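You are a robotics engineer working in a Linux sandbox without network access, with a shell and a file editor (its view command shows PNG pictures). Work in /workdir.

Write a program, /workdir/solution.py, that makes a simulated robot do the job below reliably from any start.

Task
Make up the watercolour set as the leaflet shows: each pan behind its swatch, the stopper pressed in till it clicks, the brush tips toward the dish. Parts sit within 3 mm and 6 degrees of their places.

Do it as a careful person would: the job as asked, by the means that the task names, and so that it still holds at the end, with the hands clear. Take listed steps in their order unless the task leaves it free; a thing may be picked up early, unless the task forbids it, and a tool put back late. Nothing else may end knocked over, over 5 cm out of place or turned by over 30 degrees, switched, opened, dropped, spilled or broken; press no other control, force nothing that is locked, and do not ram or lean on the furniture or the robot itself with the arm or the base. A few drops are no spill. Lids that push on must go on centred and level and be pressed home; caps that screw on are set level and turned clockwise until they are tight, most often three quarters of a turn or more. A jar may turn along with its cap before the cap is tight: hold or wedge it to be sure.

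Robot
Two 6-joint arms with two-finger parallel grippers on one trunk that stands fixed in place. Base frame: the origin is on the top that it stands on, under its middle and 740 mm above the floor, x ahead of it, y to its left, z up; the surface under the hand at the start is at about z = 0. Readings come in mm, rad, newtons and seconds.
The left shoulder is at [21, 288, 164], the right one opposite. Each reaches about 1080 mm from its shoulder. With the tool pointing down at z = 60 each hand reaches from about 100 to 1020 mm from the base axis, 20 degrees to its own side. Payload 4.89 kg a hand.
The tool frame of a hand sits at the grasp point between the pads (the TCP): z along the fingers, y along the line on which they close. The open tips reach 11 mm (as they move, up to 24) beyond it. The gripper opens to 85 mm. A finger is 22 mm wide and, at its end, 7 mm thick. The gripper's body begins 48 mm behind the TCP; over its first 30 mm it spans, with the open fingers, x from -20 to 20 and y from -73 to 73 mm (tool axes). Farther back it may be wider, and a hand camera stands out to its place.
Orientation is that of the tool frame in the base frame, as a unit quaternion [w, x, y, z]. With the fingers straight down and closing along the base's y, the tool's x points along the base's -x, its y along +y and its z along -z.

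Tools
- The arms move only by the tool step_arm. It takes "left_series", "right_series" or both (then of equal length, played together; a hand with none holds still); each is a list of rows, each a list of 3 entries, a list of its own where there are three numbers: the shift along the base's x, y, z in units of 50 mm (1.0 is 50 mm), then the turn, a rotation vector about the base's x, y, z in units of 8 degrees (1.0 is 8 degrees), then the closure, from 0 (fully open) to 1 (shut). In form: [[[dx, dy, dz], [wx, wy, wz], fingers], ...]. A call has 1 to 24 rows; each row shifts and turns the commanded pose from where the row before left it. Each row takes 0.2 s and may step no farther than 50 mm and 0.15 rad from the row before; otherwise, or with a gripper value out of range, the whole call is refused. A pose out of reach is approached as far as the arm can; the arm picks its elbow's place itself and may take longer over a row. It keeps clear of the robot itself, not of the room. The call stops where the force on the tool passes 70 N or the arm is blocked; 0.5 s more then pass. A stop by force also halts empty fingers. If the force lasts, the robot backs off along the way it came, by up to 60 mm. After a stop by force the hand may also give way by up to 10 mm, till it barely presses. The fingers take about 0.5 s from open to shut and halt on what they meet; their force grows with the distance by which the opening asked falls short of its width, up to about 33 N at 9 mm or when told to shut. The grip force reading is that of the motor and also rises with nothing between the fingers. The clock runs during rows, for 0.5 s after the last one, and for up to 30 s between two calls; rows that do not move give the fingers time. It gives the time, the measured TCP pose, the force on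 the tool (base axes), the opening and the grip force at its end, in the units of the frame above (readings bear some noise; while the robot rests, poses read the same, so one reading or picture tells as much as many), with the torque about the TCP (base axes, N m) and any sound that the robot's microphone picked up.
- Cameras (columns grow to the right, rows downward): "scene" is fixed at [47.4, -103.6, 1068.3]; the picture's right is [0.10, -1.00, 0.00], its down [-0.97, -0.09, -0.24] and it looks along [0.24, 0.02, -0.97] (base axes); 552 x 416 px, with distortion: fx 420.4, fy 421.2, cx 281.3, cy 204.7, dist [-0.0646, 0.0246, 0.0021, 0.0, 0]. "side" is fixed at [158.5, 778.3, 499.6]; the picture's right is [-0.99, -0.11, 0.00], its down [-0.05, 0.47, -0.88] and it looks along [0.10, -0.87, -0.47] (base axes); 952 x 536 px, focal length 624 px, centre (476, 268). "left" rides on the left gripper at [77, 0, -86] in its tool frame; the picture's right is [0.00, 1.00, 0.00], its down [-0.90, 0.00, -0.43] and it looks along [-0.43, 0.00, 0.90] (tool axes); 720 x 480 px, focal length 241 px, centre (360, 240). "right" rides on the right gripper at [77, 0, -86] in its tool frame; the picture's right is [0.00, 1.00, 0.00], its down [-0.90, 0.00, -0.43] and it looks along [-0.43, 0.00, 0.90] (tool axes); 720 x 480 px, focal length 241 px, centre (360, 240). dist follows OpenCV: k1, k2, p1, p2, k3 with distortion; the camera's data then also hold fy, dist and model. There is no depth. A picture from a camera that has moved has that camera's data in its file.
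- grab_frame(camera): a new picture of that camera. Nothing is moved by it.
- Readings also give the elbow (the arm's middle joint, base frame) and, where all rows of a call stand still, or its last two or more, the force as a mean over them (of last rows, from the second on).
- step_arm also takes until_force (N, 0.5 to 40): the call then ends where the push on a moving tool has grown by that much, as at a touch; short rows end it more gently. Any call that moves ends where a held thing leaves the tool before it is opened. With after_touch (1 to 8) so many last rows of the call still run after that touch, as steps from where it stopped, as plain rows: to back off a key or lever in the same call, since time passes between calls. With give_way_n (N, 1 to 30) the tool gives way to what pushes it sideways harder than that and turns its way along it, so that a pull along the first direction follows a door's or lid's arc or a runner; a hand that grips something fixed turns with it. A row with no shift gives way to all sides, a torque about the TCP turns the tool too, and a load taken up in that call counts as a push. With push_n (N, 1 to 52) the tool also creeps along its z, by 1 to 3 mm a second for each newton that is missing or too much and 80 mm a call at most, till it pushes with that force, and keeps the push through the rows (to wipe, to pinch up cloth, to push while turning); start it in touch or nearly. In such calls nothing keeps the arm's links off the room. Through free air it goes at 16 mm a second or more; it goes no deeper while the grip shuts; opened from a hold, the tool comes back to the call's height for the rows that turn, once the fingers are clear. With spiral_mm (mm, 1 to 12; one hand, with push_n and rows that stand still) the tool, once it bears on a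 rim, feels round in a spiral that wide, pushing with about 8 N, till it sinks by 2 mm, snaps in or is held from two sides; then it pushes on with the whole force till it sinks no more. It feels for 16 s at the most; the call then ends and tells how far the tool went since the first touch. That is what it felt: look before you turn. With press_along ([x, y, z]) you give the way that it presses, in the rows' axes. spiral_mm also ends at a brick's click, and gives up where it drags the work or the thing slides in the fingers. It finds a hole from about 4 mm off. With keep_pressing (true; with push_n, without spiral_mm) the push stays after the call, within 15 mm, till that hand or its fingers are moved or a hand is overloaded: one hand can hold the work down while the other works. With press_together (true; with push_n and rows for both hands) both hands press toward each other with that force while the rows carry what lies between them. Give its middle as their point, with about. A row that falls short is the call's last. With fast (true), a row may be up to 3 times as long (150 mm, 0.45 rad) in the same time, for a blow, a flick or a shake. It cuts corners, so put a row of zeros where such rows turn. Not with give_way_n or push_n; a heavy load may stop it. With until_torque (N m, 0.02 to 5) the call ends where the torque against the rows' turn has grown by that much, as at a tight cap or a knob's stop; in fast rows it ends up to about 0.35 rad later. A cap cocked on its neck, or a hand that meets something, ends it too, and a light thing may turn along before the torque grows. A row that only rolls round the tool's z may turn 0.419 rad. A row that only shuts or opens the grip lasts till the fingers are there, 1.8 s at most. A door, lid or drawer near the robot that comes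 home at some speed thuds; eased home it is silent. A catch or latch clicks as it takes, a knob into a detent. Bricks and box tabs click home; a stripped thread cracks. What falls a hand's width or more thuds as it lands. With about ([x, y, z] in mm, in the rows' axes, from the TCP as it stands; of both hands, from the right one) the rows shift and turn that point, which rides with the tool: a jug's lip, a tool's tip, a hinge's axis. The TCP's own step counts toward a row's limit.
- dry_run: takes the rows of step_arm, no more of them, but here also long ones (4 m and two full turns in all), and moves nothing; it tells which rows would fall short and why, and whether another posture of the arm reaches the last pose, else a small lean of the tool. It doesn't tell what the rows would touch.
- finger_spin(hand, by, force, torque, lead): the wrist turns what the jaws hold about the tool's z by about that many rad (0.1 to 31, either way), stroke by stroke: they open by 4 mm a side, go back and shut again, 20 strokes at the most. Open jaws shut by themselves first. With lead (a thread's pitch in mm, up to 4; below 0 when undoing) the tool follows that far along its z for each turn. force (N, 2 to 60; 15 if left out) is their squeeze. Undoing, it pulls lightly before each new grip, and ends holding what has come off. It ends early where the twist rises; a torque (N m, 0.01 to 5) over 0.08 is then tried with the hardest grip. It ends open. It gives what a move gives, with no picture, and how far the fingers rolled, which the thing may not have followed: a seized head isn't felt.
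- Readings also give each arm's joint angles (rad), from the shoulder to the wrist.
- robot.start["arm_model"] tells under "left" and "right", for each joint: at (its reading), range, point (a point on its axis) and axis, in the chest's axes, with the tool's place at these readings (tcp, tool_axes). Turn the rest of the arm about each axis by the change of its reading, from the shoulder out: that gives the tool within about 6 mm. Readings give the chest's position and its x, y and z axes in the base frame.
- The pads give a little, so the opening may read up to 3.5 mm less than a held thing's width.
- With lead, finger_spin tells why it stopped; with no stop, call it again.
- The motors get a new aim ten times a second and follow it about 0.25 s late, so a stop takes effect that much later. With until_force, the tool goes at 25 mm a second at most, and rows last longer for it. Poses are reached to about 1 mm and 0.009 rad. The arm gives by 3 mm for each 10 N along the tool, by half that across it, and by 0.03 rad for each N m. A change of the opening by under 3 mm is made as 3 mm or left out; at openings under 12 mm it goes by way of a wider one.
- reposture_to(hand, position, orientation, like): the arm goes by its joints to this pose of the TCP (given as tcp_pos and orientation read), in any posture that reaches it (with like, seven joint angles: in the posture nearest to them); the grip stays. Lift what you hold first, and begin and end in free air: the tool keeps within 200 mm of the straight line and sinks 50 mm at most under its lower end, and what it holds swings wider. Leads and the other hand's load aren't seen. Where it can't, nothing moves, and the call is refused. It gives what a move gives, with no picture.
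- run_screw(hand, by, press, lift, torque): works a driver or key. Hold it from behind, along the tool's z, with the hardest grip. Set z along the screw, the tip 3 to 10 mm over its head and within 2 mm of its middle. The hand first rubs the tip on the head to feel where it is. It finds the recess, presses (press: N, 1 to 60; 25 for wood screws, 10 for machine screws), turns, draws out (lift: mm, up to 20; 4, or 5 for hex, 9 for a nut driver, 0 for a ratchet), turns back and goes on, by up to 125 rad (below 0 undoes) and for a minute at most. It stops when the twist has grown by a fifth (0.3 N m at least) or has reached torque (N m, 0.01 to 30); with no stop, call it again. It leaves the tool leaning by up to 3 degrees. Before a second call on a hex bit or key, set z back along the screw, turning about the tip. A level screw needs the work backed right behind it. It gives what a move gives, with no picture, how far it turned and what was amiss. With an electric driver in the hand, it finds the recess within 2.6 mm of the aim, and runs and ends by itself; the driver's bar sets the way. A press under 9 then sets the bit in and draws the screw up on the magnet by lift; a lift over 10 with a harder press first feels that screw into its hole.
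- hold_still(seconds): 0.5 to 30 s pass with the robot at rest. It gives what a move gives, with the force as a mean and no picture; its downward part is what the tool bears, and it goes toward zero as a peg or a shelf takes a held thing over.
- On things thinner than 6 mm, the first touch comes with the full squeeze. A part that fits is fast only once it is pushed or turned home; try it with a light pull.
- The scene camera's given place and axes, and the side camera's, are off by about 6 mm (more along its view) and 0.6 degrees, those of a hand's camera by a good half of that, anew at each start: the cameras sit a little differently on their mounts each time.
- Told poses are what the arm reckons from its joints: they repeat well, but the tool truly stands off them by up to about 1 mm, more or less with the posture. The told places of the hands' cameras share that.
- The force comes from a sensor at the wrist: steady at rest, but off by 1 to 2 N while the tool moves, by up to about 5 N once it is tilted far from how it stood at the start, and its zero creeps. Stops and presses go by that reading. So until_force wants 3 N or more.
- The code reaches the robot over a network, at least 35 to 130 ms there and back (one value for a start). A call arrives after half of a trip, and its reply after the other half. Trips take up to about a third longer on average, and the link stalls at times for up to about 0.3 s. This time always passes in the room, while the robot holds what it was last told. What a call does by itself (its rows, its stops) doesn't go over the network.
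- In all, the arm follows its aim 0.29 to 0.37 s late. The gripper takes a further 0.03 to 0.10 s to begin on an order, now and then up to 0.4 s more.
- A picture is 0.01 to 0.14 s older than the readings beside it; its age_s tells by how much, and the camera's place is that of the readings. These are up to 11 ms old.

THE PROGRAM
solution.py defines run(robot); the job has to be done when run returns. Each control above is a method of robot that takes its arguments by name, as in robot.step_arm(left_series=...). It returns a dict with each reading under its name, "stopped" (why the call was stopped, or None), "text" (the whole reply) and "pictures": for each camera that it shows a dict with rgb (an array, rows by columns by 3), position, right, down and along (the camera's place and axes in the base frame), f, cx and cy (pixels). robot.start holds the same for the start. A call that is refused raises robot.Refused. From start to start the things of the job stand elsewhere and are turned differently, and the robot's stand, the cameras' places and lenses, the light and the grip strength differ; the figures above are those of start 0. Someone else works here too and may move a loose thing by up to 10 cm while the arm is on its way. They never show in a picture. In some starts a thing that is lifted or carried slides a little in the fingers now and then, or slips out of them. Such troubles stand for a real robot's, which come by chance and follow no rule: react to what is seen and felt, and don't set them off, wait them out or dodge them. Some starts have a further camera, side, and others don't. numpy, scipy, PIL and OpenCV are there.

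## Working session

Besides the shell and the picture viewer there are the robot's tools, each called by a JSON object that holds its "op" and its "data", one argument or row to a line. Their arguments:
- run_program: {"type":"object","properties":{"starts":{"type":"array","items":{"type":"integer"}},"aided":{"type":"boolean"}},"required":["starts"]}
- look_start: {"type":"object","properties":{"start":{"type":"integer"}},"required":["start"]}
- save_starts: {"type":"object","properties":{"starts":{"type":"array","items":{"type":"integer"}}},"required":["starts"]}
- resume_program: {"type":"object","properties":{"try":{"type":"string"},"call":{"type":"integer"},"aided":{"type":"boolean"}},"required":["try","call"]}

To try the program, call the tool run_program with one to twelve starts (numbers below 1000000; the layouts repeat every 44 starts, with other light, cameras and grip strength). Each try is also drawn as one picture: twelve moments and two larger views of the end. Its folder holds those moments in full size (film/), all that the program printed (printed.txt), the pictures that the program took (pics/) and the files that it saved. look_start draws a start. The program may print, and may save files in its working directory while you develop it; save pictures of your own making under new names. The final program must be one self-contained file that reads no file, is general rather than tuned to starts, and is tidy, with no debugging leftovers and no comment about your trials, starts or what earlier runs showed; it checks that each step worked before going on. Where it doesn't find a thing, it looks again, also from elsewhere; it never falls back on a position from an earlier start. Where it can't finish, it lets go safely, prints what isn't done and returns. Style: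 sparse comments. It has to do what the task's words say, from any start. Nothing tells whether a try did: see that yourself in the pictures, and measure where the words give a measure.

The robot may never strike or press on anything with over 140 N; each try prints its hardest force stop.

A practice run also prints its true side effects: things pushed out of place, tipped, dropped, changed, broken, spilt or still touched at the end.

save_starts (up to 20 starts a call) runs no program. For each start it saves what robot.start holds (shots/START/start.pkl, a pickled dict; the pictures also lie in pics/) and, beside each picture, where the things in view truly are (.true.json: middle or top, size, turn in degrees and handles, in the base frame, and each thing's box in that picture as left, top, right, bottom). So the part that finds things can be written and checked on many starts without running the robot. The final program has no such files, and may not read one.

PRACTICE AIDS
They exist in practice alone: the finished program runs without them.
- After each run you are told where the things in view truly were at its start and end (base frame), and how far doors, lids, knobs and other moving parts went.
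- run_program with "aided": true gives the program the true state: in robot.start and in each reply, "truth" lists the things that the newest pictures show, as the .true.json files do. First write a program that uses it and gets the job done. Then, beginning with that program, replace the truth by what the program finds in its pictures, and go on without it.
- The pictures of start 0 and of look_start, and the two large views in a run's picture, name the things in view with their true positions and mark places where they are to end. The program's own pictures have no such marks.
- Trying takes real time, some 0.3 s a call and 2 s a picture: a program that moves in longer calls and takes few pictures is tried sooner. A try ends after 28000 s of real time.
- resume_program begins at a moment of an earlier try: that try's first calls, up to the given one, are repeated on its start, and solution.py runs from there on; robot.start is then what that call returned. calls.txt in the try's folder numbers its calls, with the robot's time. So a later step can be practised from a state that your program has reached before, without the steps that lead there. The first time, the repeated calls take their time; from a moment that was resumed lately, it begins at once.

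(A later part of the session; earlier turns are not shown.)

```bash
cd /workdir && ls && wc -l src/* && cat build.py xdbg.py && cat src/a_base.py src/b_view.py src/c_kin.py
```

```text
ba0.pkl
build.py
cal.pkl
dev.py
exp1.py
exp2.py
exp3.py
exp3b.py
explib.py
geo.py
mont.py
off.py
old_view.py
pics
runs
shots
show.py
solution.py
src
start0
t1.py
t2.py
t3.py
t4.py
t5.py
t6.py
t7.py
t8.py
t9.py
t_ba.py
t_col.py
t_dim.py
t_leaf.py
t_mask.py
t_mast.py
v
x1.py
x2.py
x3.py
xdbg.py
  112 src/a_base.py
  180 src/b_view.py
   80 src/c_kin.py
  167 src/d_edges.py
  208 src/e_find.py
  139 src/f_room.py
   92 src/g_arm.py
  198 src/h_eyes.py
  256 src/i_job.py
 1432 total
import glob,sys,re
src=''.join(open(f).read().rstrip('\n')+'\n\n\n' for f in sorted(glob.glob('/workdir/src/*.py')))
if len(sys.argv)==1: src=re.sub(r'^ *dbg\(.*\n','',src,flags=re.M)
for f in sys.argv[1:]: src+=open(f).read().rstrip('\n')+'\n\n\n'
open('/workdir/solution.py','w').write(src.rstrip('\n')+'\n')
import pickle as _pk
np.set_printoptions(suppress=True,linewidth=200,precision=2)
_N=[0]
def dbg(*a):
    print(*[round(float(x),2) if isinstance(x,(float,np.floating)) else x for x in a])
def _picture(self,links,leaflet):
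    picture=self.robot.grab_frame(camera=self.hand)['pictures'][self.hand]
    view=View(picture,self.hand,self.mount,self.opening,links,self.gain,leaflet)
    p=dict(picture); p['rgb']=cv2.imencode('.png',p['rgb'])[1]
    _pk.dump((p,self.hand,self.mount,self.opening,links.astype(np.float32),self.gain,None if leaflet is None else (leaflet.p,leaflet.R)),open(f'v{_N[0]:03d}.pkl','wb'))
    print(f'[v{_N[0]}]',end=' '); _N[0]+=1
    self.gain=view.gain
    return view
Arm.picture=_picture
_run=run
def run(robot):
    try: _run(robot)
    finally: print('\n'+' '*2600+'\nend')
"""Make up the watercolour set in the order of its leaflet.

Lengths are in mm and angles in rad, in the robot's base frame. The tray and each part have a frame of
their own, with its origin under the middle; parts are gripped across their y axis.
"""
import itertools
import math
from dataclasses import dataclass, field

import cv2
import numpy as np
from scipy.optimize import linear_sum_assignment
from scipy.spatial.distance import cdist
from scipy.spatial.transform import Rotation

PI = math.pi
UP = np.array([0.0, 0.0, 1.0])
HANDS = ('left', 'right')

# The tray: x runs from the yellow swatch toward the pot, y from the brushes toward the back row.
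TRAY_SIZE = (256, 182, 18)
TRAY_TOP, FLOOR = 18.0, 12.0
WELLS = [(-107.9 + 27 * i, y) for y in (63.9, 11.9) for i in range(6)]
SWATCH_OFFSET = -22.75
SLOTS = [(-87.8, -52.9), (-25.9, -52.9)]
POT_RECESS, DISH_RECESS = (88.0, 48.0), (88.0, -40.0)
NOTCHES = [(-35.0, -38.0), (-35.0, -68.0)]
NOTCH_FLOOR, STAND_FLOOR, PLUG = FLOOR + 18, 18.0, 8.0
LEAFLET_WIDTH, LEAFLET_HEIGHT, LEAFLET_SLOPE = 418, 268, math.radians(59)

FAR_WALL, RIGHT_WALL = 640.0, -520.0
ON_TABLE = np.array([4, 4, 0.01, 1e-4, 1e-4, 0.1])

CAMERA_AT = np.array([77.0, 0.0, -86.0])
CAMERA_TILT = math.radians(25.5)


def rot(v):
    return cv2.Rodrigues(np.asarray(v, float))[0]


def rotvec(R):
    return Rotation.from_matrix(R).as_rotvec()


def rz(a):
    return rot([0, 0, a])


def norm(v):
    return np.linalg.norm(v, axis=-1)


def unit(v):
    v = np.asarray(v, float)
    return v / np.maximum(norm(v), 1e-9)[..., None]


def wrap(a, period=2 * PI):
    return (a + period / 2) % period - period / 2


def corners(xs, ys, zs):
    return np.array(list(itertools.product(xs, ys, zs)), float)


@dataclass
class Pose:
    p: np.ndarray
    R: np.ndarray = field(default_factory=lambda: np.eye(3))

    def __post_init__(self):
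        self.p = np.array(self.p, float)

    def __call__(self, points):
        return np.asarray(points, float) @ self.R.T + self.p

    def __matmul__(self, other):
        return Pose(self(other.p), self.R @ other.R)

    def inv(self):
        return Pose(-self.p @ self.R, self.R.T)

    def shifted(self, d):
        return Pose(self.p + d, self.R)

    def at_height(self, z):
        return Pose([self.p[0], self.p[1], z], self.R)

    @property
    def yaw(self):
        return math.atan2(self.R[1, 0] - self.R[0, 1], self.R[0, 0] + self.R[1, 1])

    @property
    def tilt(self):
        return math.acos(min(1.0, max(-1.0, self.R[2, 2])))


def flat(x, y, z=0.0, yaw=0.0):
    return Pose([x, y, z], rz(yaw))


def pointing_down(yaw=0.0, lean=0.0):
    """Tool axes. At yaw 0 the camera is on the robot's side; a lean above 0 lowers it."""
    return rz(yaw) @ rot([0, -lean, 0]) @ np.diag([-1.0, 1.0, -1.0])


def tip_reach(opening):
    """How far the finger tips stand beyond the TCP."""
    return math.sqrt(57.15 ** 2 - (opening / 2 - 5) ** 2) - 32.9


TABLE_COLOUR = np.array([0.86, 1.0, 0.88], np.float32)


def hand_outline(opening):
    """Convex pieces, in the tool frame, that cover the gripper as its own camera sees it."""
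    t, h = tip_reach(opening) - 3, opening / 2
    pieces = [corners((-20, 20), (-40, 40), (-50, -84))]
    for s in (1, -1):
        end = corners((-11, 11), (s * h, s * (h + 7)), (t,))
        root = corners((-11, 11), (s * h, s * (h + 14)), (t - 38,))
        knuckle = corners((-18, 18), (s * (h - 1), s * (h + 19)), (t - 46,))
        elbow = corners((-14, 14), (s * (h + 20), s * (h + 33)), (t - 53,))
        foot = corners((-18, 18), (s * 4, s * (62 + 0.3 * h)), (-75,))
        pieces += [np.r_[end, root], np.r_[root, knuckle], np.r_[knuckle, elbow, foot]]
    return pieces


class View:
    """A hand camera's picture, in colours that make the table's green 1 and white neutral."""

    def __init__(self, picture, hand, mount, opening, links, gain=None, leaflet=None):
        rgb = np.asarray(picture['rgb'], np.float32)
        self.hand, self.opening, self.links, self.leaflet = hand, opening, links, leaflet
        self.size = np.array(rgb.shape[1::-1])
        self.f = np.array([picture['f'], picture.get('fy', picture['f'])], float)
        self.c = np.array([picture['cx'], picture['cy']], float)
        if np.any(picture.get('dist', 0)):
            K = np.array([[self.f[0], 0, self.c[0]], [0, self.f[1], self.c[1]], [0, 0, 1]])
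            rgb = cv2.undistort(rgb, K, np.asarray(picture['dist'], float))
        axes = np.array([picture['right'], picture['down'], picture['along']], float)
        self.told = Pose(picture['position'], Rotation.from_matrix(axes.T).as_matrix())
        c, s = math.cos(CAMERA_TILT), math.sin(CAMERA_TILT)
        self.tool = self.told @ Pose(CAMERA_AT, np.array([[0, -c, -s], [1, 0, 0], [0, -s, c]])).inv()
        self.gain = self.table_gain(rgb, gain)
        self.img = np.maximum(rgb, 4) * self.gain
        self.set_mount(mount)

    @staticmethod
    def table_gain(rgb, earlier):
        px = cv2.blur(rgb, (5, 5))[::4, ::4].reshape(-1, 3) + 1
        px = px[px[:, 1] > 35]
        if earlier is None:
            green = px[px[:, 1] ** 2 > 1.2 * px[:, 0] * px[:, 2]]
            green = green[green[:, 0] < 1.08 * green[:, 1]]
            return TABLE_COLOUR / np.median(green if len(green) > 200 else px, 0)
        n = px * earlier / TABLE_COLOUR
        green = n[(np.abs(np.log(n[:, ::2] / n[:, 1:2])) < 0.06).all(1), 1]
        return earlier / np.float32(np.median(green)) if len(green) > 1500 else earlier

    def set_mount(self, mount):
        self.mount, self.camera = mount, self.told @ Pose(mount[:3], rot(mount[3:]))
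        self.C = self.camera.p
        self._depth = None

    def local(self, points):
        return (np.asarray(points, float) - self.C) @ self.camera.R

    def project(self, points):
        q = self.local(points)
        return q[..., :2] / np.maximum(q[..., 2:], 1e-2) * self.f + self.c

    def ray(self, uv):
        q = (np.asarray(uv, float) - self.c) / self.f
        return unit(np.concatenate([q, np.ones_like(q[..., :1])], -1) @ self.camera.R.T)

    def sample(self, uv):
        grid = np.clip(uv, -9, 9999).astype(np.float32).reshape(len(uv), -1, 2)
        out = cv2.remap(self.img, grid, None, cv2.INTER_LINEAR, borderMode=cv2.BORDER_REPLICATE)
        return out.reshape(uv.shape[:-1] + (3,))

    @property
    def depth(self):
        """How far each pixel sees before the robot or the leaflet is in the way."""
        if self._depth is None:
            w, h = map(int, self.size)
            rays = self.ray(np.stack(np.meshgrid(np.arange(3, w, 6), np.arange(3, h, 6)), -1))
            to = self.links[:, :3] - self.C
            along = rays @ to.T
            half = along ** 2 - norm(to) ** 2 + (self.links[:, 3] + 3) ** 2
            depth = np.where((half > 0) & (along > 0), along - np.sqrt(np.abs(half)), 2000).min(-1)
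            if self.leaflet is not None:
                origin, rays = self.leaflet.inv()(self.C), rays @ self.leaflet.R
                normal = np.array([-math.sin(LEAFLET_SLOPE), 0, math.cos(LEAFLET_SLOPE)])
                t = (3 - origin @ normal) / np.minimum(rays @ normal, -1e-3)
                hit = origin + t[..., None] * rays
                on = (np.abs(hit[..., 1]) < LEAFLET_WIDTH / 2 + 4) & (hit[..., 2] < LEAFLET_HEIGHT + 8) & (t > 0)
                depth = np.where(on, np.minimum(t, depth), depth)
            depth = cv2.resize(depth.astype(np.float32), (w, h), interpolation=cv2.INTER_NEAREST)
            self._depth = depth = cv2.erode(depth, np.ones((5, 5), np.uint8))
            depth[:3] = depth[-3:] = depth[:, :3] = depth[:, -3:] = 0
            for piece in hand_outline(self.opening):
                self.hide(self.tool(piece))
        return self._depth

    def hide(self, points):
        hull = cv2.convexHull(np.clip(self.project(points), -4000, 4000).round().astype(np.int32))
        cv2.fillConvexPoly(self.depth, hull, 0)
        cv2.polylines(self.depth, [hull], True, 0, 4)

    def sees(self, points):
        x, y = np.clip(self.project(points), 0, self.size - 1).round().astype(int).T
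        return (self.depth[y, x] > norm(points - self.C)) & (self.local(points)[:, 2] > 20)


class TopView:
    """Pictures fused on a level plane, with the colour measures that tell the parts apart."""

    def __init__(self, views, window, z, res):
        x0, y0, x1, y1 = window
        self.origin, self.res, self.z = np.array([x0, y0], float), res, z
        size = (int((x1 - x0) / res) + 1, int((y1 - y0) / res) + 1)
        total, weight = np.zeros(size[::-1] + (3,), np.float32), np.zeros(size[::-1], np.float32)
        xs, ys = (x0 + res * np.arange(size[0]))[None], (y0 + res * np.arange(size[1]))[:, None]
        for v in views:
            K = np.array([[v.f[0], 0, v.c[0]], [0, v.f[1], v.c[1]], [0, 0, 1]])
            plane = v.camera.R.T @ np.c_[[res, 0, 0], [0, res, 0], np.array([x0, y0, z]) - v.C]
            ahead = plane[2, 0] * (xs - x0) / res + plane[2, 1] * (ys - y0) / res + plane[2, 2] > 5
            far = np.sqrt((xs - v.C[0]) ** 2 + (ys - v.C[1]) ** 2 + (z - v.C[2]) ** 2).astype(np.float32)
            depth = cv2.warpPerspective(v.depth, K @ plane, size, flags=cv2.WARP_INVERSE_MAP | cv2.INTER_NEAREST)
            w = (ahead & (depth > far)) * (300 / far) ** 6
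            rgb = cv2.warpPerspective(v.img, K @ plane, size, flags=cv2.WARP_INVERSE_MAP | cv2.INTER_LINEAR)
            total += rgb * w[..., None]
            weight += w
        self.seen = (weight > 2e-3).astype(np.float32)
        self.rgb = np.where(self.seen[..., None] > 0, total / np.maximum(weight, 1e-9)[..., None], TABLE_COLOUR)
        r, g, b = cv2.split(np.log(self.rgb))
        self.white = np.minimum(np.minimum(r, g), b)
        self.light, self.red, self.blue = g, r - g, b - g

    def at(self, img, points):
        xy = ((np.asarray(points)[..., :2] - self.origin) / self.res).astype(np.float32)
        return cv2.remap(img.astype(np.float32), xy.reshape(1, -1, 2), None, cv2.INTER_LINEAR).reshape(xy.shape[:-1])

    def like(self, red, blue, width):
        return np.exp(-0.5 * ((self.red - red) ** 2 + (self.blue - blue) ** 2) / width ** 2).astype(np.float32)

    @property
    def table(self):
        return self.like(*np.log(TABLE_COLOUR[::2]), 0.07) * self.seen

    def ring(self, img, inner, outer):
        n = int(outer / self.res) + 1
        r = np.hypot(*np.mgrid[-n:n + 1, -n:n + 1]) * self.res
        kernel = (np.clip((outer - r) / self.res + 0.5, 0, 1) * np.clip((r - inner) / self.res + 0.5, 0, 1))
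        return cv2.filter2D(img, -1, (kernel / kernel.sum()).astype(np.float32))

    def sweep(self, score, maps, yaws):
        """The best of score(box) over the yaws; box(i, x, y, w, h) is map i's mean over a turned box."""
        h, w = self.seen.shape
        best, best_yaw = np.full((h, w), -9, np.float32), np.zeros((h, w), np.float32)
        for yaw in yaws:
            c, s = abs(math.cos(yaw)), abs(math.sin(yaw))
            size = (int(w * c + h * s) + 2, int(w * s + h * c) + 2)
            M = cv2.getRotationMatrix2D((w / 2, h / 2), math.degrees(yaw), 1)
            M[:, 2] += (size[0] - w) / 2, (size[1] - h) / 2
            turned = [cv2.warpAffine(m, M, size) for m in maps]
            means = {}

            def box(i, x, y, bw, bh):
                if (i, bw, bh) not in means:
                    means[i, bw, bh] = cv2.blur(turned[i], tuple(int(d / self.res) // 2 * 2 + 1 for d in (bw, bh)))
                shift = np.array([[1, 0, -x / self.res], [0, 1, -y / self.res]])
                return cv2.warpAffine(means[i, bw, bh], shift, size)

            found = cv2.warpAffine(score(box), M, (w, h), flags=cv2.WARP_INVERSE_MAP | cv2.INTER_LINEAR)
            best_yaw[found > best] = yaw
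            np.maximum(best, found, out=best)
        return best, best_yaw

    def peaks(self, score, yaw, least, apart, count):
        score, found = score.copy(), []
        for _ in range(count):
            _, top, _, at = cv2.minMaxLoc(score)
            if top < least:
                break
            found.append((top, *(self.origin + self.res * np.array(at)), 0.0 if yaw is None else float(yaw[at[::-1]])))
            cv2.circle(score, at, int(apart / self.res), -9, -1)
        return found


MAST = np.array([(0, 0, 0, 55), (0, 0, 25, 54), (0, 0, 55, 42)]
                + [(x, y, 90, 14) for x in range(-100, 61, 16) for y in (-14, 14)]
                + [(-0.38 * h, 0, 100 + h, 26) for h in range(20, 800, 30)] + [(20, -70, 1075, 130)], float)


def hand_spheres(opening):
    """Spheres (x, y, z, radius) that cover the fingers, the gripper's body and its camera, in the tool frame."""
    t, h = tip_reach(opening), opening / 2
    spheres = [(0, 0, -95, 41), (0, 0, -125, 41), (82, 0, -96, 30), (52, 0, -116, 20)]
    for s in (1, -1):
        spheres += [(x, s * (h + 3.5), t - z, 4) for x in (-8, 0, 8) for z in (4, 11, 19)]
        spheres += [(x, s * (h + y), t - z, r) for x in (-5, 5) for y, z, r in ((6, 28, 7), (9, 42, 13), (16, 58, 16))]
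        spheres += [(0, s * 14, -70, 23), (0, s * (h / 2 + 26), -72, 22)]
    return np.array(spheres, float)


def carry(pose, spheres):
    return np.c_[pose(spheres[:, :3]), spheres[:, 3]]


def gap(a, b):
    return (cdist(a[:, :3], b[:, :3]) - a[:, 3:] - b[:, 3]).min()


class Chain:
    """One arm's joints, from the model that the robot gives."""
    RODS = [(74, 2), (62, 3), (62, 4), (52, 10), (62, 4), (42, 11), (43, 5), (43, 4), (43, 4)]
    SHOULDER, WRIST = slice(0, 13), slice(34, None)

    def __init__(self, model, chest, chest_axes):
        self.keep = keep = [i for i, a in enumerate(model['axis']) if np.linalg.norm(a) > 0.5]
        B = np.asarray(chest_axes, float)
        self.q0 = np.asarray(model['at'], float)[keep]
        self.range = np.asarray(model['range'], float)[keep]
        self.point = np.asarray(model['point'], float)[keep] @ B + chest
        self.axis = unit(np.asarray(model['axis'], float)[keep] @ B)
        self.tcp = np.asarray(model['tcp'], float) @ B + chest
        self.tool = Rotation.from_matrix((np.asarray(model['tool_axes'], float) @ B).T).as_matrix()
        self.rod, self.share, self.radius = map(np.array, zip(*[
            (i, k / (n - 1), r) for i, (r, n) in enumerate(self.RODS) for k in range(n)]))

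    def forward(self, q):
        R, t = np.eye(3), np.zeros(3)
        points, axes = np.empty((6, 3)), np.empty((6, 3))
        for i in range(6):
            points[i], axes[i] = R @ self.point[i] + t, R @ self.axis[i]
            R = R @ rot(self.axis[i] * (q[i] - self.q0[i]))
            t = points[i] - R @ self.point[i]
        return Pose(R @ self.tcp + t, R @ self.tool), points, axes

    def links(self, q):
        """Spheres that cover the arm from its foot to the flange."""
        _, points, axes = self.forward(q)
        foot, shoulder, elbow, wrist1, wrist2, flange = points
        knee = wrist2 + (flange - wrist2) @ axes[4] * axes[4]
        out, across, back, up = unit([shoulder - foot, wrist2 - wrist1, wrist2 - knee, knee - flange])
        a, b = np.array([(foot * [1, 1, 0.05], foot * [1, 1, 0.3]), (foot * [1, 1, 0.55], foot + 15 * UP),
                         (foot, shoulder + 12 * out), (shoulder, elbow + 131 * out), (elbow + 143 * out, elbow),
                         (elbow, wrist1), (wrist1 - 14 * across, wrist2), (wrist2 + 14 * back, knee),
                         (knee + 14 * up, flange)])[self.rod].transpose(1, 0, 2)
        return np.c_[a + self.share[:, None] * (b - a), self.radius]

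    def inverse(self, pose):
        """The joint angles for a tool pose in the arm's starting posture, or None if it is out of reach."""
        q = self.q0.copy()
        now, then = pose([0, 0, -242]) - self.point[0], self.tcp - 242 * self.tool[:, 2] - self.point[0]
        swing = wrap(math.atan2(now[1], now[0]) - math.atan2(then[1], then[0]))
        q[0] += swing * self.axis[0, 2]
        q[5] += wrap(Pose(pose.p, pose.R @ self.tool.T).yaw - swing) * self.axis[5, 2]
        for _ in range(16):
            tool, points, axes = self.forward(q)
            err = np.r_[pose.p - tool.p, 200 * cv2.Rodrigues(pose.R @ tool.R.T)[0].ravel()]
            if np.abs(err).max() < 0.5:
                q[5] = wrap(q[5])
                inside = (q > self.range[:, 0] + 0.06).all() and (q < self.range[:, 1] - 0.06).all()
                return q if inside and q[2] > 0.3 and 0.35 < q[4] * np.sign(self.q0[4]) < 2.8 else None
            J = np.r_[np.cross(axes, tool.p - points).T, 200 * axes.T]
            dq = np.linalg.solve(J.T @ J + 20 * np.eye(6), J.T @ err)
            q += dq / max(1, np.abs(dq).max() / 0.5)
        return None
```

```bash
cd /workdir && cat src/d_edges.py src/f_room.py src/g_arm.py
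```

```text
BLUE, LIGHT, RED = np.array([(0.1, 0.2, 0.7), (0.35, 0.45, 0.2), (0.5, -0.5, 0.0)])
ANY = np.zeros(3)


def edge_line(a, b, out, rise, step=2.0):
    """Rows of point, direction, outward normal, and the colour mix that rises outward."""
    a, b = np.array(a, float), np.array(b, float)
    n = max(2, int(norm(b - a) / step) + 1)
    return np.c_[np.linspace(a, b, n), np.tile(np.r_[unit(b - a), out, rise], (n, 1))]


def edge_box(x, y, z, w, h, rise, step=2.0, trim=2.0):
    rows = []
    for s in (1, -1):
        ex, ey = x + s * w / 2, y + s * h / 2
        rows.append(edge_line((ex, y - h / 2 + trim, z), (ex, y + h / 2 - trim, z), (s, 0, 0), rise, step))
        rows.append(edge_line((x - w / 2 + trim, ey, z), (x + w / 2 - trim, ey, z), (0, s, 0), rise, step))
    return np.concatenate(rows)


def edge_circle(x, y, z, r, rise, n=48):
    a = np.arange(n) * 2 * PI / n
    out = np.c_[np.cos(a), np.sin(a), np.zeros(n)]
    return np.c_[[x, y, z] + r * out, np.cross(UP, out), out, np.tile(rise, (n, 1))]


def edge_silhouette(view, pose, solid):
    """The outline of a convex solid as this view sees it."""
    eye = pose.inv()(view.C)
    hull = solid[cv2.convexHull(view.project(pose(solid)).astype(np.float32), returnPoints=False).ravel()]
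    rows = []
    for a, b in zip(hull, np.roll(hull, -1, 0)):
        out = unit(np.cross(b - a, a - eye))
        n = max(1, round(norm(b - a) / 2.5))
        points = a + (np.arange(n)[:, None] + 0.5) / n * (b - a)
        rows.append(np.c_[points, np.tile(np.r_[unit(b - a), out * np.sign(out @ (a - solid.mean(0))), ANY], (n, 1))])
    return np.concatenate(rows)


def cylinder(r, z0, z1):
    return np.concatenate([edge_circle(0, 0, z, r, ANY, 40)[:, :3] for z in (z0, z1)])


def tray_outline():
    return edge_box(0, 0, TRAY_TOP, *TRAY_SIZE[:2], (-1, 0, 0), 6, 5)


def tray_edges():
    rows = [tray_outline()]
    for x, y in WELLS:
        rows.append(edge_box(x, y, TRAY_TOP, 21.1, 32.2, (0.6, 0.4, 0), 5, 4))
        rows.append(edge_box(x + 0.1, y + SWATCH_OFFSET, TRAY_TOP + 0.4, 19.0, 8.2, BLUE, 3, 2.5))
    rows += [edge_box(x, y, TRAY_TOP, 15.0, 62.9, (0.6, 0.4, 0), 4, 3) for x, y in SLOTS]
    rows.append(edge_circle(*POT_RECESS, TRAY_TOP, 20.7, (0.6, 0.4, 0), 32))
    rows.append(edge_circle(*DISH_RECESS, TRAY_TOP, 24.7, (0.6, 0.4, 0), 32))
    return np.concatenate(rows)


@dataclass
class Matches:
    view: View
    points: np.ndarray
    pixels: np.ndarray
    normals: np.ndarray
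    sought: int

    def linearise(self, pose):
        """Misses in pixels, their slope by the points' places in the camera's frame, and those places."""
        q = self.view.local(pose(self.points))
        miss = ((q[:, :2] / q[:, 2:] * self.view.f + self.view.c - self.pixels) * self.normals).sum(1)
        g = self.normals * self.view.f / q[:, 2:]
        return miss, np.c_[g, -(g * q[:, :2]).sum(1) / q[:, 2]], q


def match_edges(view, edges, pose, reach, least=0.05):
    """Looks for each edge point across its edge, up to reach pixels from where the pose puts it."""
    P = pose(edges[:, :3])
    seen = view.sees(P)
    edges, P = edges[seen], P[seen]
    uv = view.project(P)
    if not len(P):
        return Matches(view, P, uv, uv, 0)
    along = unit(view.project(P + 0.1 * edges[:, 3:6] @ pose.R.T) - uv)
    across = along[:, ::-1] * [-1, 1]
    outward = ((view.project(P + 0.1 * edges[:, 6:9] @ pose.R.T) - uv) * across).sum(1)
    across *= np.where(outward < 0, -1, 1)[:, None]
    s = np.arange(-reach - 1, reach + 1.01, 0.5)
    line = uv[:, None] + s[None, :, None] * across[:, None]
    profile = sum(view.sample(line + k * along[:, None]) for k in (-1.2, 0, 1.2)) / 3
    step = profile[:, -3:].mean(1) - profile[:, :3].mean(1)
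    mix = np.where(edges[:, 9:].any(1, keepdims=True), edges[:, 9:], 0.7 * unit(step))
    profile = (profile * mix[:, None]).sum(2)
    slope = profile[:, 2:] - profile[:, :-2]
    a, b, c = slope[:, :-2], slope[:, 1:-1], slope[:, 2:]
    s = s[2:-2]
    strength = np.where((b >= a) & (b >= c), b, -1)
    i = (strength * (1 - 0.5 * (s / reach) ** 2)).argmax(1)
    a, b, c, strength = (m[np.arange(len(i)), i] for m in (a, b, c, strength))
    offset = s[i] + 0.25 * (a - c) / np.minimum(a - 2 * b + c, -1e-6)
    ok = strength > least
    return Matches(view, edges[ok, :3], (uv + offset[:, None] * across)[ok], across[ok], len(edges))


def robust(miss, scale):
    return 1 / (1 + (miss / scale) ** 2) ** 2


@dataclass
class Fit:
    pose: Pose
    support: float
    count: int
    spread: np.ndarray


def fit_pose(views, edges_of, start, leeway, reaches, axes=np.eye(3), pivot=(0, 0, 0), least=0.05):
    """Refines a pose on edges. leeway: how far it may well be off, in shifts and turns on the given axes."""
    pose, prior = start, np.diag(1 / np.asarray(leeway, float) ** 2)
    H, matches = prior, []
    for reach in reaches:
        matches = [match_edges(v, edges_of(v, pose), pose, reach, least) for v in views]
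        for scale in (reach, max(0.8, reach / 2), max(0.8, reach / 4)):
            centre = pose(pivot)
            away = np.r_[(centre - start(pivot)) @ axes, rotvec(pose.R @ start.R.T) @ axes]
            H, b = prior.copy(), prior @ away
            for m in matches:
                miss, g, _ = m.linearise(pose)
                g = g @ m.view.camera.R.T
                J = np.c_[g @ axes, np.cross(pose(m.points) - centre, g) @ axes]
                w = robust(miss, scale) / max(0.7, scale / 2) ** 2
                H += J.T @ (J * w[:, None])
                b += J.T @ (w * miss)
            step = -np.linalg.solve(H, b)
            turn = rot(axes @ step[3:])
            pose = Pose(centre + axes @ step[:3] + turn @ (pose.p - centre), turn @ pose.R)
    count = sum(int((np.abs(m.linearise(pose)[0]) < 0.9).sum()) for m in matches)
    sought = sum(m.sought for m in matches)
    return Fit(pose, count / max(sought, 1), count, np.sqrt(np.diag(np.linalg.inv(H))))


def calibrate(views, tray, mounts):
    """Finds how each camera truly sits on its hand, along with the tray's pose, from views of the tray."""
    outline, edges = tray_outline(), tray_edges()
    mounts = {h: m.copy() for h, m in mounts.items()}
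    prior = np.r_[np.full(3, 1e-6), np.tile(1 / np.array([4, 4, 4, 0.007, 0.007, 0.007]) ** 2, 2)]
    for turn, reach in enumerate((14, 10, 6, 4, 3, 2, 2)):
        matches = [match_edges(v, outline if turn < 3 else edges, tray, reach) for v in views]
        for scale in (reach, max(1, reach / 2), max(1, reach / 4)):
            H, b = np.diag(prior), prior * np.r_[0, 0, 0, mounts['left'], mounts['right']]
            for m in matches:
                miss, g, q = m.linearise(tray)
                world = g @ m.view.camera.R.T
                J = np.zeros((len(miss), 15))
                J[:, :3] = np.c_[world[:, :2], np.cross(tray(m.points) - tray.p, world)[:, 2]]
                k = 3 + 6 * HANDS.index(m.view.hand)
                J[:, k:k + 6] = -np.c_[g, np.cross(q, g)]
                w = robust(miss, scale) / 9
                H += J.T @ (J * w[:, None])
                b += J.T @ (w * miss)
            step = -np.linalg.solve(H, b)
            tray = flat(tray.p[0] + step[0], tray.p[1] + step[1], 0, tray.yaw + step[2])
            mounts = {h: mounts[h] + step[3 + 6 * i:9 + 6 * i] for i, h in enumerate(HANDS)}
            for v in views:
                v.set_mount(mounts[v.hand])
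    return tray, mounts


CRUISE = 46.0


def block(pose, size, round_=False):
    """An upright obstacle as x, y, yaw, half sizes, corner radius and top."""
    halves = (0, 0, size[0] / 2) if round_ else (size[0] / 2, size[1] / 2, 0)
    return (*pose.p[:2], pose.yaw, *halves, pose.p[2] + size[2])


def block_gaps(spheres, blocks):
    x, y, yaw, hx, hy, radius, top = np.asarray(blocks, float).T
    dx, dy, c, s = spheres[:, :1] - x, spheres[:, 1:2] - y, np.cos(yaw), np.sin(yaw)
    side = np.hypot(np.maximum(np.abs(c * dx + s * dy) - hx, 0), np.maximum(np.abs(c * dy - s * dx) - hy, 0))
    return np.hypot(np.maximum(side - radius, 0), np.maximum(spheres[:, 2:3] - top, 0)) - spheres[:, 3:]


@dataclass(eq=False)
class Part:
    name: str
    kind: Kind
    place: Pose
    colour: np.ndarray = None
    pose: Pose = None
    placed: bool = False

    def block(self):
        return block(self.pose, self.kind.size, not self.kind.period)


class Room:
    """What is known of the table and the things on it."""

    def __init__(self):
        self.far, self.right = FAR_WALL, RIGHT_WALL
        self.tray = self.leaflet = None
        self.stand = []
        colours = 'yellow orange red pink purple blue teal green beige brown grey black'.split()
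        self.parts = [Part(f'{c} pan', PAN, flat(*xy, FLOOR)) for c, xy in zip(colours, WELLS)]
        self.parts += [Part('pot', POT, flat(*POT_RECESS, FLOOR)), Part('dish', DISH, flat(*DISH_RECESS, FLOOR)),
                       Part('stopper', STOPPER, flat(*POT_RECESS, FLOOR + POT.size[2] - PLUG))]
        self.parts += [Part(f'{n} rest', REST, flat(*xy, FLOOR)) for n, xy in zip(('left', 'right'), SLOTS)]
        self.parts += [Part(f'{n} brush', BRUSH, flat(*xy, NOTCH_FLOOR)) for n, xy in zip(('back', 'front'), NOTCHES)]

    def set_tray(self, tray):
        self.tray = flat(*tray.p[:2], 0, tray.yaw)
        for part in self.parts:
            if part.placed:
                part.pose = self.tray @ part.place

    def blocks(self, but=()):
        blocks = [block(flat(0, 0), (4000, 4000, 0))] + self.stand
        if self.tray is not None:
            blocks.append(block(self.tray, TRAY_SIZE))
        return np.array(blocks + [p.block() for p in self.parts if p.pose is not None and p not in but])

    def on_tray(self, point, margin=0):
        return (np.abs(self.tray.inv()(point)[:2]) < np.array(TRAY_SIZE[:2]) / 2 + margin).all()

    def add_stand(self, brush):
        self.stand += [block(brush.at_height(0) @ flat(x, 0), size)
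                       for x, size in ((-20, (98, 46, 8)), (-53, (13, 46, 26)), (9, (13, 46, 26)))]

    def leaflet_gap(self, spheres):
        """Before the leaflet is found, all the table's far part counts as leaflet."""
        leaflet, width = (flat(385, 0), 2000) if self.leaflet is None else (self.leaflet, LEAFLET_WIDTH)
        x, y, z = leaflet.inv()(spheres[:, :3]).T
        face = np.maximum((z - 6) * math.cos(LEAFLET_SLOPE) - x * math.sin(LEAFLET_SLOPE), -x)
        outside = np.maximum([face, np.abs(y) - width / 2, z - LEAFLET_HEIGHT], 0)
        return (np.maximum(np.hypot(np.maximum(outside[0], outside[2]), outside[1]), 0) - spheres[:, 3]).min()


class Space:
    """The free room of one arm, with the other arm standing still."""

    def __init__(self, room, arm, others, opening, but=(), load=None):
        self.room, self.arm, self.others, self.blocks = room, arm, others, room.blocks(but)
        self.hand = hand_spheres(opening) if load is None else np.r_[hand_spheres(opening), load]

    def spare(self, q, pose, things=8.0):
        """The room to spare, beyond a margin, toward each sort of obstacle."""
        links, hand = self.arm.chain.links(q), carry(pose, self.hand)
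        moving, tip = np.r_[links[5:], hand], np.r_[links[Chain.WRIST], hand]
        x, y, _, r = moving.T
        return np.array([(y - r).min() - self.room.right - 8, self.room.far - (x + r).max() - 8,
                         self.room.leaflet_gap(tip) - things - 2, gap(moving, MAST) - 4, gap(moving, self.others) - 12,
                         gap(tip, links[Chain.SHOULDER]) - 12, block_gaps(tip, self.blocks).min() - things])

    def fits(self, pose, things=8.0):
        q = self.arm.chain.inverse(pose)
        return -99.0 if q is None else self.spare(q, pose, things).min()

    def leg(self, a, b, least):
        """Poses from a to b, each a pair of joint angles and pose, by even joint motion at an even height."""
        (qa, pa), (qb, pb) = a, b
        n = max(1, math.ceil(max(norm(pb.p - pa.p) / 22, np.abs(qb - qa).max() / 0.07)))
        straight = norm(pb.p - pa.p) < 130 and norm(rotvec(pb.R @ pa.R.T)) < 0.02
        poses = []
        for t in np.arange(1, n + 1) / n:
            q, p = qa + t * (qb - qa), pa.p + t * (pb.p - pa.p)
            pose = Pose(p, pb.R) if straight or t == 1 else self.arm.chain.forward(q)[0].at_height(p[2])
            if (self.spare(q, pose) < least).any():
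                return None
            poses.append(pose)
        return poses[(n - 1) % 2::2]

    def route(self, start, goal, q=None):
        """Legs that lead from start to goal: up as far as needed, across, if need be by a detour, and down."""
        chain, rng = self.arm.chain, np.random.default_rng(0)
        ends = [(chain.inverse(start) if q is None else q, start), (chain.inverse(goal), goal)]
        if ends[0][0] is None or ends[1][0] is None:
            return None
        least = np.minimum(np.minimum(self.spare(*ends[0]), self.spare(*ends[1])) - 0.5, 0)
        low, high = sorted((start.p[2], goal.p[2]))
        hang = max((self.hand[:, 3] - self.hand[:, :3] @ pose.R[2]).max() for _, pose in ends)
        low, high = max(low, CRUISE + hang), max(high, CRUISE + hang)
        tries = [(z, 0) for z in (low, high, high + 12, high + 30, high + 60, high + 110, high + 180, high + 260)]
        tries += [(high + rng.uniform(0, 30 + 3 * k), 0.25 + 0.006 * k) for k in range(80)]
        for z, wander in tries:
            stops = [pose.at_height(max(z, pose.p[2])) for _, pose in ends]
            stops = [(chain.inverse(pose), pose) for pose in stops]
            if any(q is None for q, _ in stops):
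                continue
            if wander:
                q = (stops[0][0] + stops[1][0]) / 2
                middle = chain.forward(q)[0].at_height(z).shifted(400 * wander * rng.uniform(-1, 1, 3) * (1, 1, 0))
                detour = chain.inverse(middle)
                if detour is None:
                    continue
                detour[5] = q[5]
                stops.insert(1, (detour, chain.forward(detour)[0]))
            stops, legs = [ends[0]] + stops + [ends[1]], []
            for a, b in zip(stops, stops[1:]):
                if norm(a[1].p - b[1].p) > 0.1 or norm(rotvec(a[1].R @ b[1].R.T)) > 0.002:
                    legs.append(self.leg(a, b, least))
                    if legs[-1] is None:
                        break
            else:
                return legs
        return None
FULL_OPENING = 85.2


class Trouble(Exception):
    """A step did not come out as planned."""


class Arm:
    """One arm: its readings, the pose that it was last told, and its camera."""

    def __init__(self, robot, hand):
        start = robot.start
        self.robot, self.hand, self.side = robot, hand, 1 if hand == 'left' else -1
        self.chain = Chain(start['arm_model'][hand], start['chest position'], start['chest axes'])
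        self.mount, self.gain, self.parked = np.zeros(6), None, None
        self.read(start)
        self.aim, self.asked = self.pose, min(self.opening, FULL_OPENING)
        self.parks = [self.chain.point[0] * (1, 1, 0) + (r * math.cos(a), -self.side * r * math.sin(a), z)
                      for a, r, z in ((0.32, 390, 430), (1.66, 385, 620), (-0.8, 400, 430))]
        self.parks = [Pose(p, pointing_down(-self.side * a)) for p, a in zip(self.parks, (0, 1.3, -1.1))]

    def read(self, reply):
        w, x, y, z = reply[self.hand + '_orientation']
        self.pose = Pose(reply[self.hand + '_tcp_pos'], Rotation.from_quat([x, y, z, w]).as_matrix())
        self.q = np.array(reply[self.hand + '_joint angles'])[self.chain.keep]
        self.force = np.array(reply.get(self.hand + '_mean force', reply[self.hand + '_contact_force']))
        self.opening, self.reply = reply[self.hand + '_opening'], reply

    def body(self, pose=None):
        q = self.q if pose is None else self.chain.inverse(pose)
        return np.r_[self.chain.links(q), carry(pose or self.pose, hand_spheres(FULL_OPENING))]

    def rows(self, poses, step, hold):
        closure = float(np.clip(1 - self.asked / FULL_OPENING, 0, 1))
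        rows, last = [], self.aim
        for pose in poses:
            shift, turn = pose.p - last.p, rotvec(pose.R @ last.R.T)
            n = max(1, math.ceil(max(norm(shift) / step, norm(turn) / 0.148)))
            rows += [[(shift / n / 50).tolist(), (np.degrees(turn) / n / 8).tolist(), closure]] * n
            last = pose
        return rows + [[[0, 0, 0], [0, 0, 0], closure]] * hold

    def move(self, *poses, opening=None, step=49, hold=0, **options):
        """Runs through the poses and returns why it stopped, if it did."""
        self.asked = self.asked if opening is None else opening
        self.parked = None
        rows = self.rows(poses, step, hold)
        for i in range(0, len(rows), 24):
            reply = self.robot.step_arm(**{self.hand + '_series': rows[i:i + 24]}, **options)
            self.read(reply)
            why = reply['stopped'] or next((key for key in reply if 'out of reach' in key), None)
            if why or 'push_n' in options:
                self.aim = self.pose
                return why
        if poses:
            self.aim = poses[-1].shifted(0.3 * (self.pose.p - poses[-1].p))
        return None

    def reach(self, *poses, **options):
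        """A move that has to arrive."""
        stopped = self.move(*poses, **options)
        if stopped:
            raise Trouble(stopped)

    def settle(self, pose, within, tries=3):
        """Goes to a pose close by and takes out what the joints leave over."""
        self.reach(pose, step=15)
        for _ in range(tries - 1):
            miss = pose.p - self.pose.p
            if norm(miss * (1, 1, 0.4)) < within:
                break
            self.reach(Pose(self.aim.p + 0.6 * miss, pose.R))

    def picture(self, links, leaflet):
        picture = self.robot.grab_frame(camera=self.hand)['pictures'][self.hand]
        view = View(picture, self.hand, self.mount, self.opening, links, self.gain, leaflet)
        self.gain = view.gain
        return view


def camera_pose(at, yaw, lean):
    """The tool pose that puts the hand's camera at a point."""
    R = pointing_down(yaw, lean)
    return Pose(at - R @ CAMERA_AT, R)


def heading(tool):
    return math.atan2(-tool.R[0, 1], tool.R[1, 1])


def backed_off(tool, distance):
    return tool.shifted(-distance * tool.R[:, 2])
```

```bash
cd /workdir && cat src/e_find.py
```

```text
def mean_colour(views, points):
    total, weight = np.zeros(3), 1e-12
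    for v in views:
        w = v.sees(points) * (200 / norm(points - v.C)) ** 6
        total, weight = total + w @ np.log(v.sample(v.project(points))), weight + w.sum()
    return total / weight


def colour_gap(a, b):
    """How unlike two paints are; brightness counts for less than hue."""
    d = np.asarray(a) - b
    level = d.mean(-1, keepdims=True)
    return np.hypot(norm(d - level), 0.45 * level[..., 0])


def swatch_colours(views, tray):
    return np.array([mean_colour(views, tray(corners((x - 5, x, x + 5), y + SWATCH_OFFSET + np.array([-1, 1]),
                                                     (TRAY_TOP,)))) for x, y in WELLS])


def find_tray(views):
    top = TopView(views, (0, -480, 720, 480), TRAY_TOP, 5)
    wood = top.like(0.16, -0.32, 0.09)
    w, h, _ = TRAY_SIZE
    score, yaw = top.sweep(lambda box: 2 * box(0, 0, 0, w, h) - 1.5 * box(0, 0, 0, w + 40, h + 40), [wood],
                           np.radians(np.arange(0, 180, 4)))
    for _, x, y, yaw in top.peaks(score, yaw, 0.25, 100, 1):
        bare = corners(range(50, 125, 8), (-78, -4, 4, 78), (0,))
        both = [flat(x, y, 0, yaw), flat(x, y, 0, yaw + PI)]
        swatches = np.array([(u, v + SWATCH_OFFSET, 0) for u, v in WELLS])
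        return max(both, key=lambda t: top.at(wood, t(bare)).mean() - top.at(wood, t(swatches)).mean())
    return None


def find_leaflet(views):
    """The pose of the middle of the leaflet's lower edge, with x pointing behind it."""
    top = TopView(views, (250, -520, 720, 520), 4, 3)
    paper, w = top.like(0, -0.02, 0.06) * (top.light > 0.1), LEAFLET_WIDTH

    def score(box):
        ends = np.maximum(*[box(0, 8, s * (w / 2 + 20), 9, 20) for s in (1, -1)])
        return box(0, 8, 0, 9, w) - box(0, -10, 0, 9, w) - 0.3 * ends

    for _, x, y, yaw in top.peaks(*top.sweep(score, [paper], np.radians(np.arange(-40, 41, 1.5))), 0.3, 100, 1):
        run = np.array([1 / math.tan(LEAFLET_SLOPE), 0, 1])
        left, right = np.array([0, w / 2, 6]), np.array([0, -w / 2, 6])
        edges = np.r_[edge_line(left, right, (-1, 0, 0), -BLUE, 8),
                      edge_line(left, left + 150 * run, (0, 1, 0), -BLUE, 8),
                      edge_line(right, right + 150 * run, (0, -1, 0), -BLUE, 8)]
        return fit_pose(views, lambda v, p: edges, flat(x, y, 0, yaw), ON_TABLE * 5, (14, 8, 4)).pose
    return None


def find_bounds(views):
    """How far the table top is seen to go, ahead and to the right."""
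    top = TopView(views, (100, -760, 860, 400), 0, 4)
    table = top.table > 0.4
    rows = np.nonzero(table[:, :100].mean(1) > 0.3)[0]
    right = top.origin[1] + top.res * rows.min() if len(rows) else RIGHT_WALL
    columns = np.nonzero(table[int((right + 20 - top.origin[1]) / top.res):].mean(0) > 0.12)[0]
    return top.origin[0] + top.res * columns.max() if len(columns) else FAR_WALL, right


class Kind:
    """What a sort of part looks like and how it is held.

    period: the turn after which it looks the same (0 if round). seen_at, res, least: the height, grain and least
    score of the top view in which it is sought. grip: where the finger tips go. turns: the ways round to grip it.
    """
    period, turns, entry = 0, np.arange(24) * PI / 12, 6.0
    paint = np.zeros((1, 3))

    def spot(self, views, window, z, count):
        top = TopView(views, window, z + self.seen_at, self.res)
        return [flat(x, y, z, yaw) for _, x, y, yaw in top.peaks(*self.score(top), self.least, 14, count)]

    def fit(self, views, pose, colour, leeway=ON_TABLE, reaches=(4, 3, 2), axes=np.eye(3)):
        return fit_pose(views, lambda v, p: self.edges(v, p, colour), pose, leeway, reaches, axes, self.grip)

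    def width(self, turn):
        return self.size[int(abs(math.cos(turn)) > 0.5)]

    def hold(self, turn, lean):
        """The tool's pose in the part's frame."""
        R = pointing_down(turn, lean)
        low = self.grip[2] + 11 * abs(math.sin(lean))
        middle = min((low + self.size[2]) / 2, low + 8)
        return Pose([self.grip[0], 0, middle] + R[:, 2] * ((middle - low) / math.cos(lean) - tip_reach(self.width(turn))), R)

    def hull(self):
        x, y, z = self.size / 2
        return corners((-x, x), (-y, y), (0, 2 * z)) if self.period else cylinder(x, 0, 2 * z)

    def spheres(self):
        x, y, z = self.size / 2
        if not self.period:
            return np.c_[cylinder(x - 3, 3, 2 * z - 3)[::4], np.full(20, 3)]
        points = corners(*[np.linspace(3 - h, h - 3, 2 + int(h / 10)) for h in (x, y)], (3, 2 * z - 3))
        return np.c_[points, np.full(len(points), 3)]


class Pan(Kind):
    size, period = np.array([20, 31, 15.0]), PI
    grip, turns = (0, 0, 6.8), (0, PI, PI / 2, -PI / 2)
    seen_at, res, least = 15, 1.0, 0.15
    paint = corners((-4, 0, 4), (-9, -3, 3, 9), (15,))

    def edges(self, view, pose, colour):
        mix = np.maximum(2 - np.exp(colour), 0.05)
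        return edge_box(0, 0, 15.3, 16.4, 27.4, mix / mix.sum(), 1.5)

    def score(self, top):
        def rim(box):
            sides = [box(0, 9.1 * s, 0, 1, 25) - np.maximum(box(0, 5.5 * s, 0, 1, 21), box(0, 13 * s, 0, 1, 25))
                     for s in (1, -1)]
            sides += [box(0, 0, 14.6 * s, 15, 1) - np.maximum(box(0, 0, 11 * s, 11, 1), box(0, 0, 18.5 * s, 15, 1))
                      for s in (1, -1)]
            sides = np.minimum(sides, 0.4)
            return sides.mean(0) + sides.min(0)

        return top.sweep(rim, [top.white], np.radians(np.arange(0, 180, 7.5)))


class Rest(Kind):
    size, period = np.array([14, 62, 24.0]), PI
    grip, turns = (0, 0, 8.5), (0, PI, PI / 2, -PI / 2)
    seen_at, res, least = 22, 1.5, 0.15

    def edges(self, view, pose, colour):
        flats = [(-30, -24.5, 24), (-18.5, -11.5, 18), (-5.5, 5.5, 24), (11.5, 18.5, 18), (24.5, 30, 24)]
        rows = [edge_line((7 * s, a, z), (7 * s, b, z), (s, 0, 0), -BLUE, 1.5) for a, b, z in flats for s in (1, -1)]
        return np.concatenate(rows + [edge_line((-5, 31 * s, 24), (5, 31 * s, 24), (0, s, 0), -BLUE, 1.2)
                                      for s in (1, -1)])

    def score(self, top):
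        def bar(box):
            inside = np.minimum.reduce([box(0, 0, y, 9, 17) for y in (-20, 0, 20)])
            around = [box(0, 13 * s, 0, 4, 56) for s in (1, -1)] + [box(0, 0, 37 * s, 10, 4) for s in (1, -1)]
            return inside - 0.5 * np.mean(around, 0) - 0.5 * np.max(around, 0)

        return top.sweep(bar, [np.clip(top.white, -0.15, 0.6)], np.radians(np.arange(0, 180, 6)))


class Dish(Kind):
    size, grip = np.array([48, 48, 18.0]), (0, 0, 7.5)
    seen_at, res, least = 18, 1.0, 0.15

    def edges(self, view, pose, colour):
        return np.r_[edge_circle(0, 0, 18, 24, -BLUE, 60), edge_circle(0, 0, 18, 21, LIGHT, 40)]

    def score(self, top):
        white = np.clip(top.white, -0.15, 0.6)
        neutral = top.ring(top.like(0, 0, 0.06), 0, 22)
        return (top.ring(white, 21, 24) - top.ring(white, 26, 30)) * neutral, None


class Pot(Kind):
    size, grip = np.array([40, 40, 42.0]), (0, 0, 18.0)
    seen_at, res, least = 42, 1.0, 0.2

    def edges(self, view, pose, colour):
        return np.r_[edge_circle(0, 0, 42, 20, -BLUE), edge_circle(0, 0, 42, 17, LIGHT)]

    def score(self, top):
        rim = top.ring(top.light, 17, 20) - top.ring(top.light, 11, 15.5)
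        return top.ring(top.like(-0.27, 0.14, 0.13), 0, 20) * (0.4 + np.clip(rim, 0, 1)), None


class Stopper(Kind):
    size, grip, entry = np.array([40, 40, 20.0]), (0, 0, 8.5), PLUG
    seen_at, res, least = 20, 1.5, 0.4
    head = cylinder(20, 8, 20)

    def edges(self, view, pose, colour):
        return edge_silhouette(view, pose, self.head)

    def score(self, top):
        brown = top.like(0.2, -0.17, 0.09)
        return top.ring(brown, 0, 19) - top.ring(brown, 23, 31), None


class Brush(Kind):
    size, period = np.array([154, 12, 12.0]), 2 * PI
    grip, turns = (-22, 0, -4.0), (0, PI)
    seen_at, res, least = 9, 1.5, 0.45
    handle = cylinder(6, -77, 27.5)[:, [2, 0, 1]] + [0, 0, 6]

    def edges(self, view, pose, colour):
        rows = edge_silhouette(view, pose, self.handle)
        arcs = [edge_circle(0, 0, x, 6.6, -RED, 28) for x in (27.5, 45)]
        for arc, s in zip(arcs, (-1, 1)):
            arc[:, 6:9] = 0, 0, s
            arc[:, :9] = arc[:, [2, 0, 1, 5, 3, 4, 8, 6, 7]]
        arcs = np.concatenate(arcs)
        arcs = arcs[unit(arcs[:, 1:3]) @ unit((pose.inv()(view.C) - [0, 0, 6])[1:]) > 0.4]
        arcs[:, 2] += 6
        return np.r_[rows[rows[:, 0] < 24], arcs]

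    def score(self, top):
        def stick(box):
            flanks = np.maximum(box(0, -25, 13, 90, 4), box(0, -25, -13, 90, 4))
            return 0.5 * (box(0, -25, 0, 100, 7) - flanks + box(1, 36, 0, 15, 7))

        return top.sweep(stick, [top.like(0.05, -0.43, 0.1), np.clip(top.red - 0.4, 0, 0.8) / 0.8],
                         np.radians(np.arange(0, 360, 5)))


KINDS = PAN, REST, DISH, POT, STOPPER, BRUSH = Pan(), Rest(), Dish(), Pot(), Stopper(), Brush()
```

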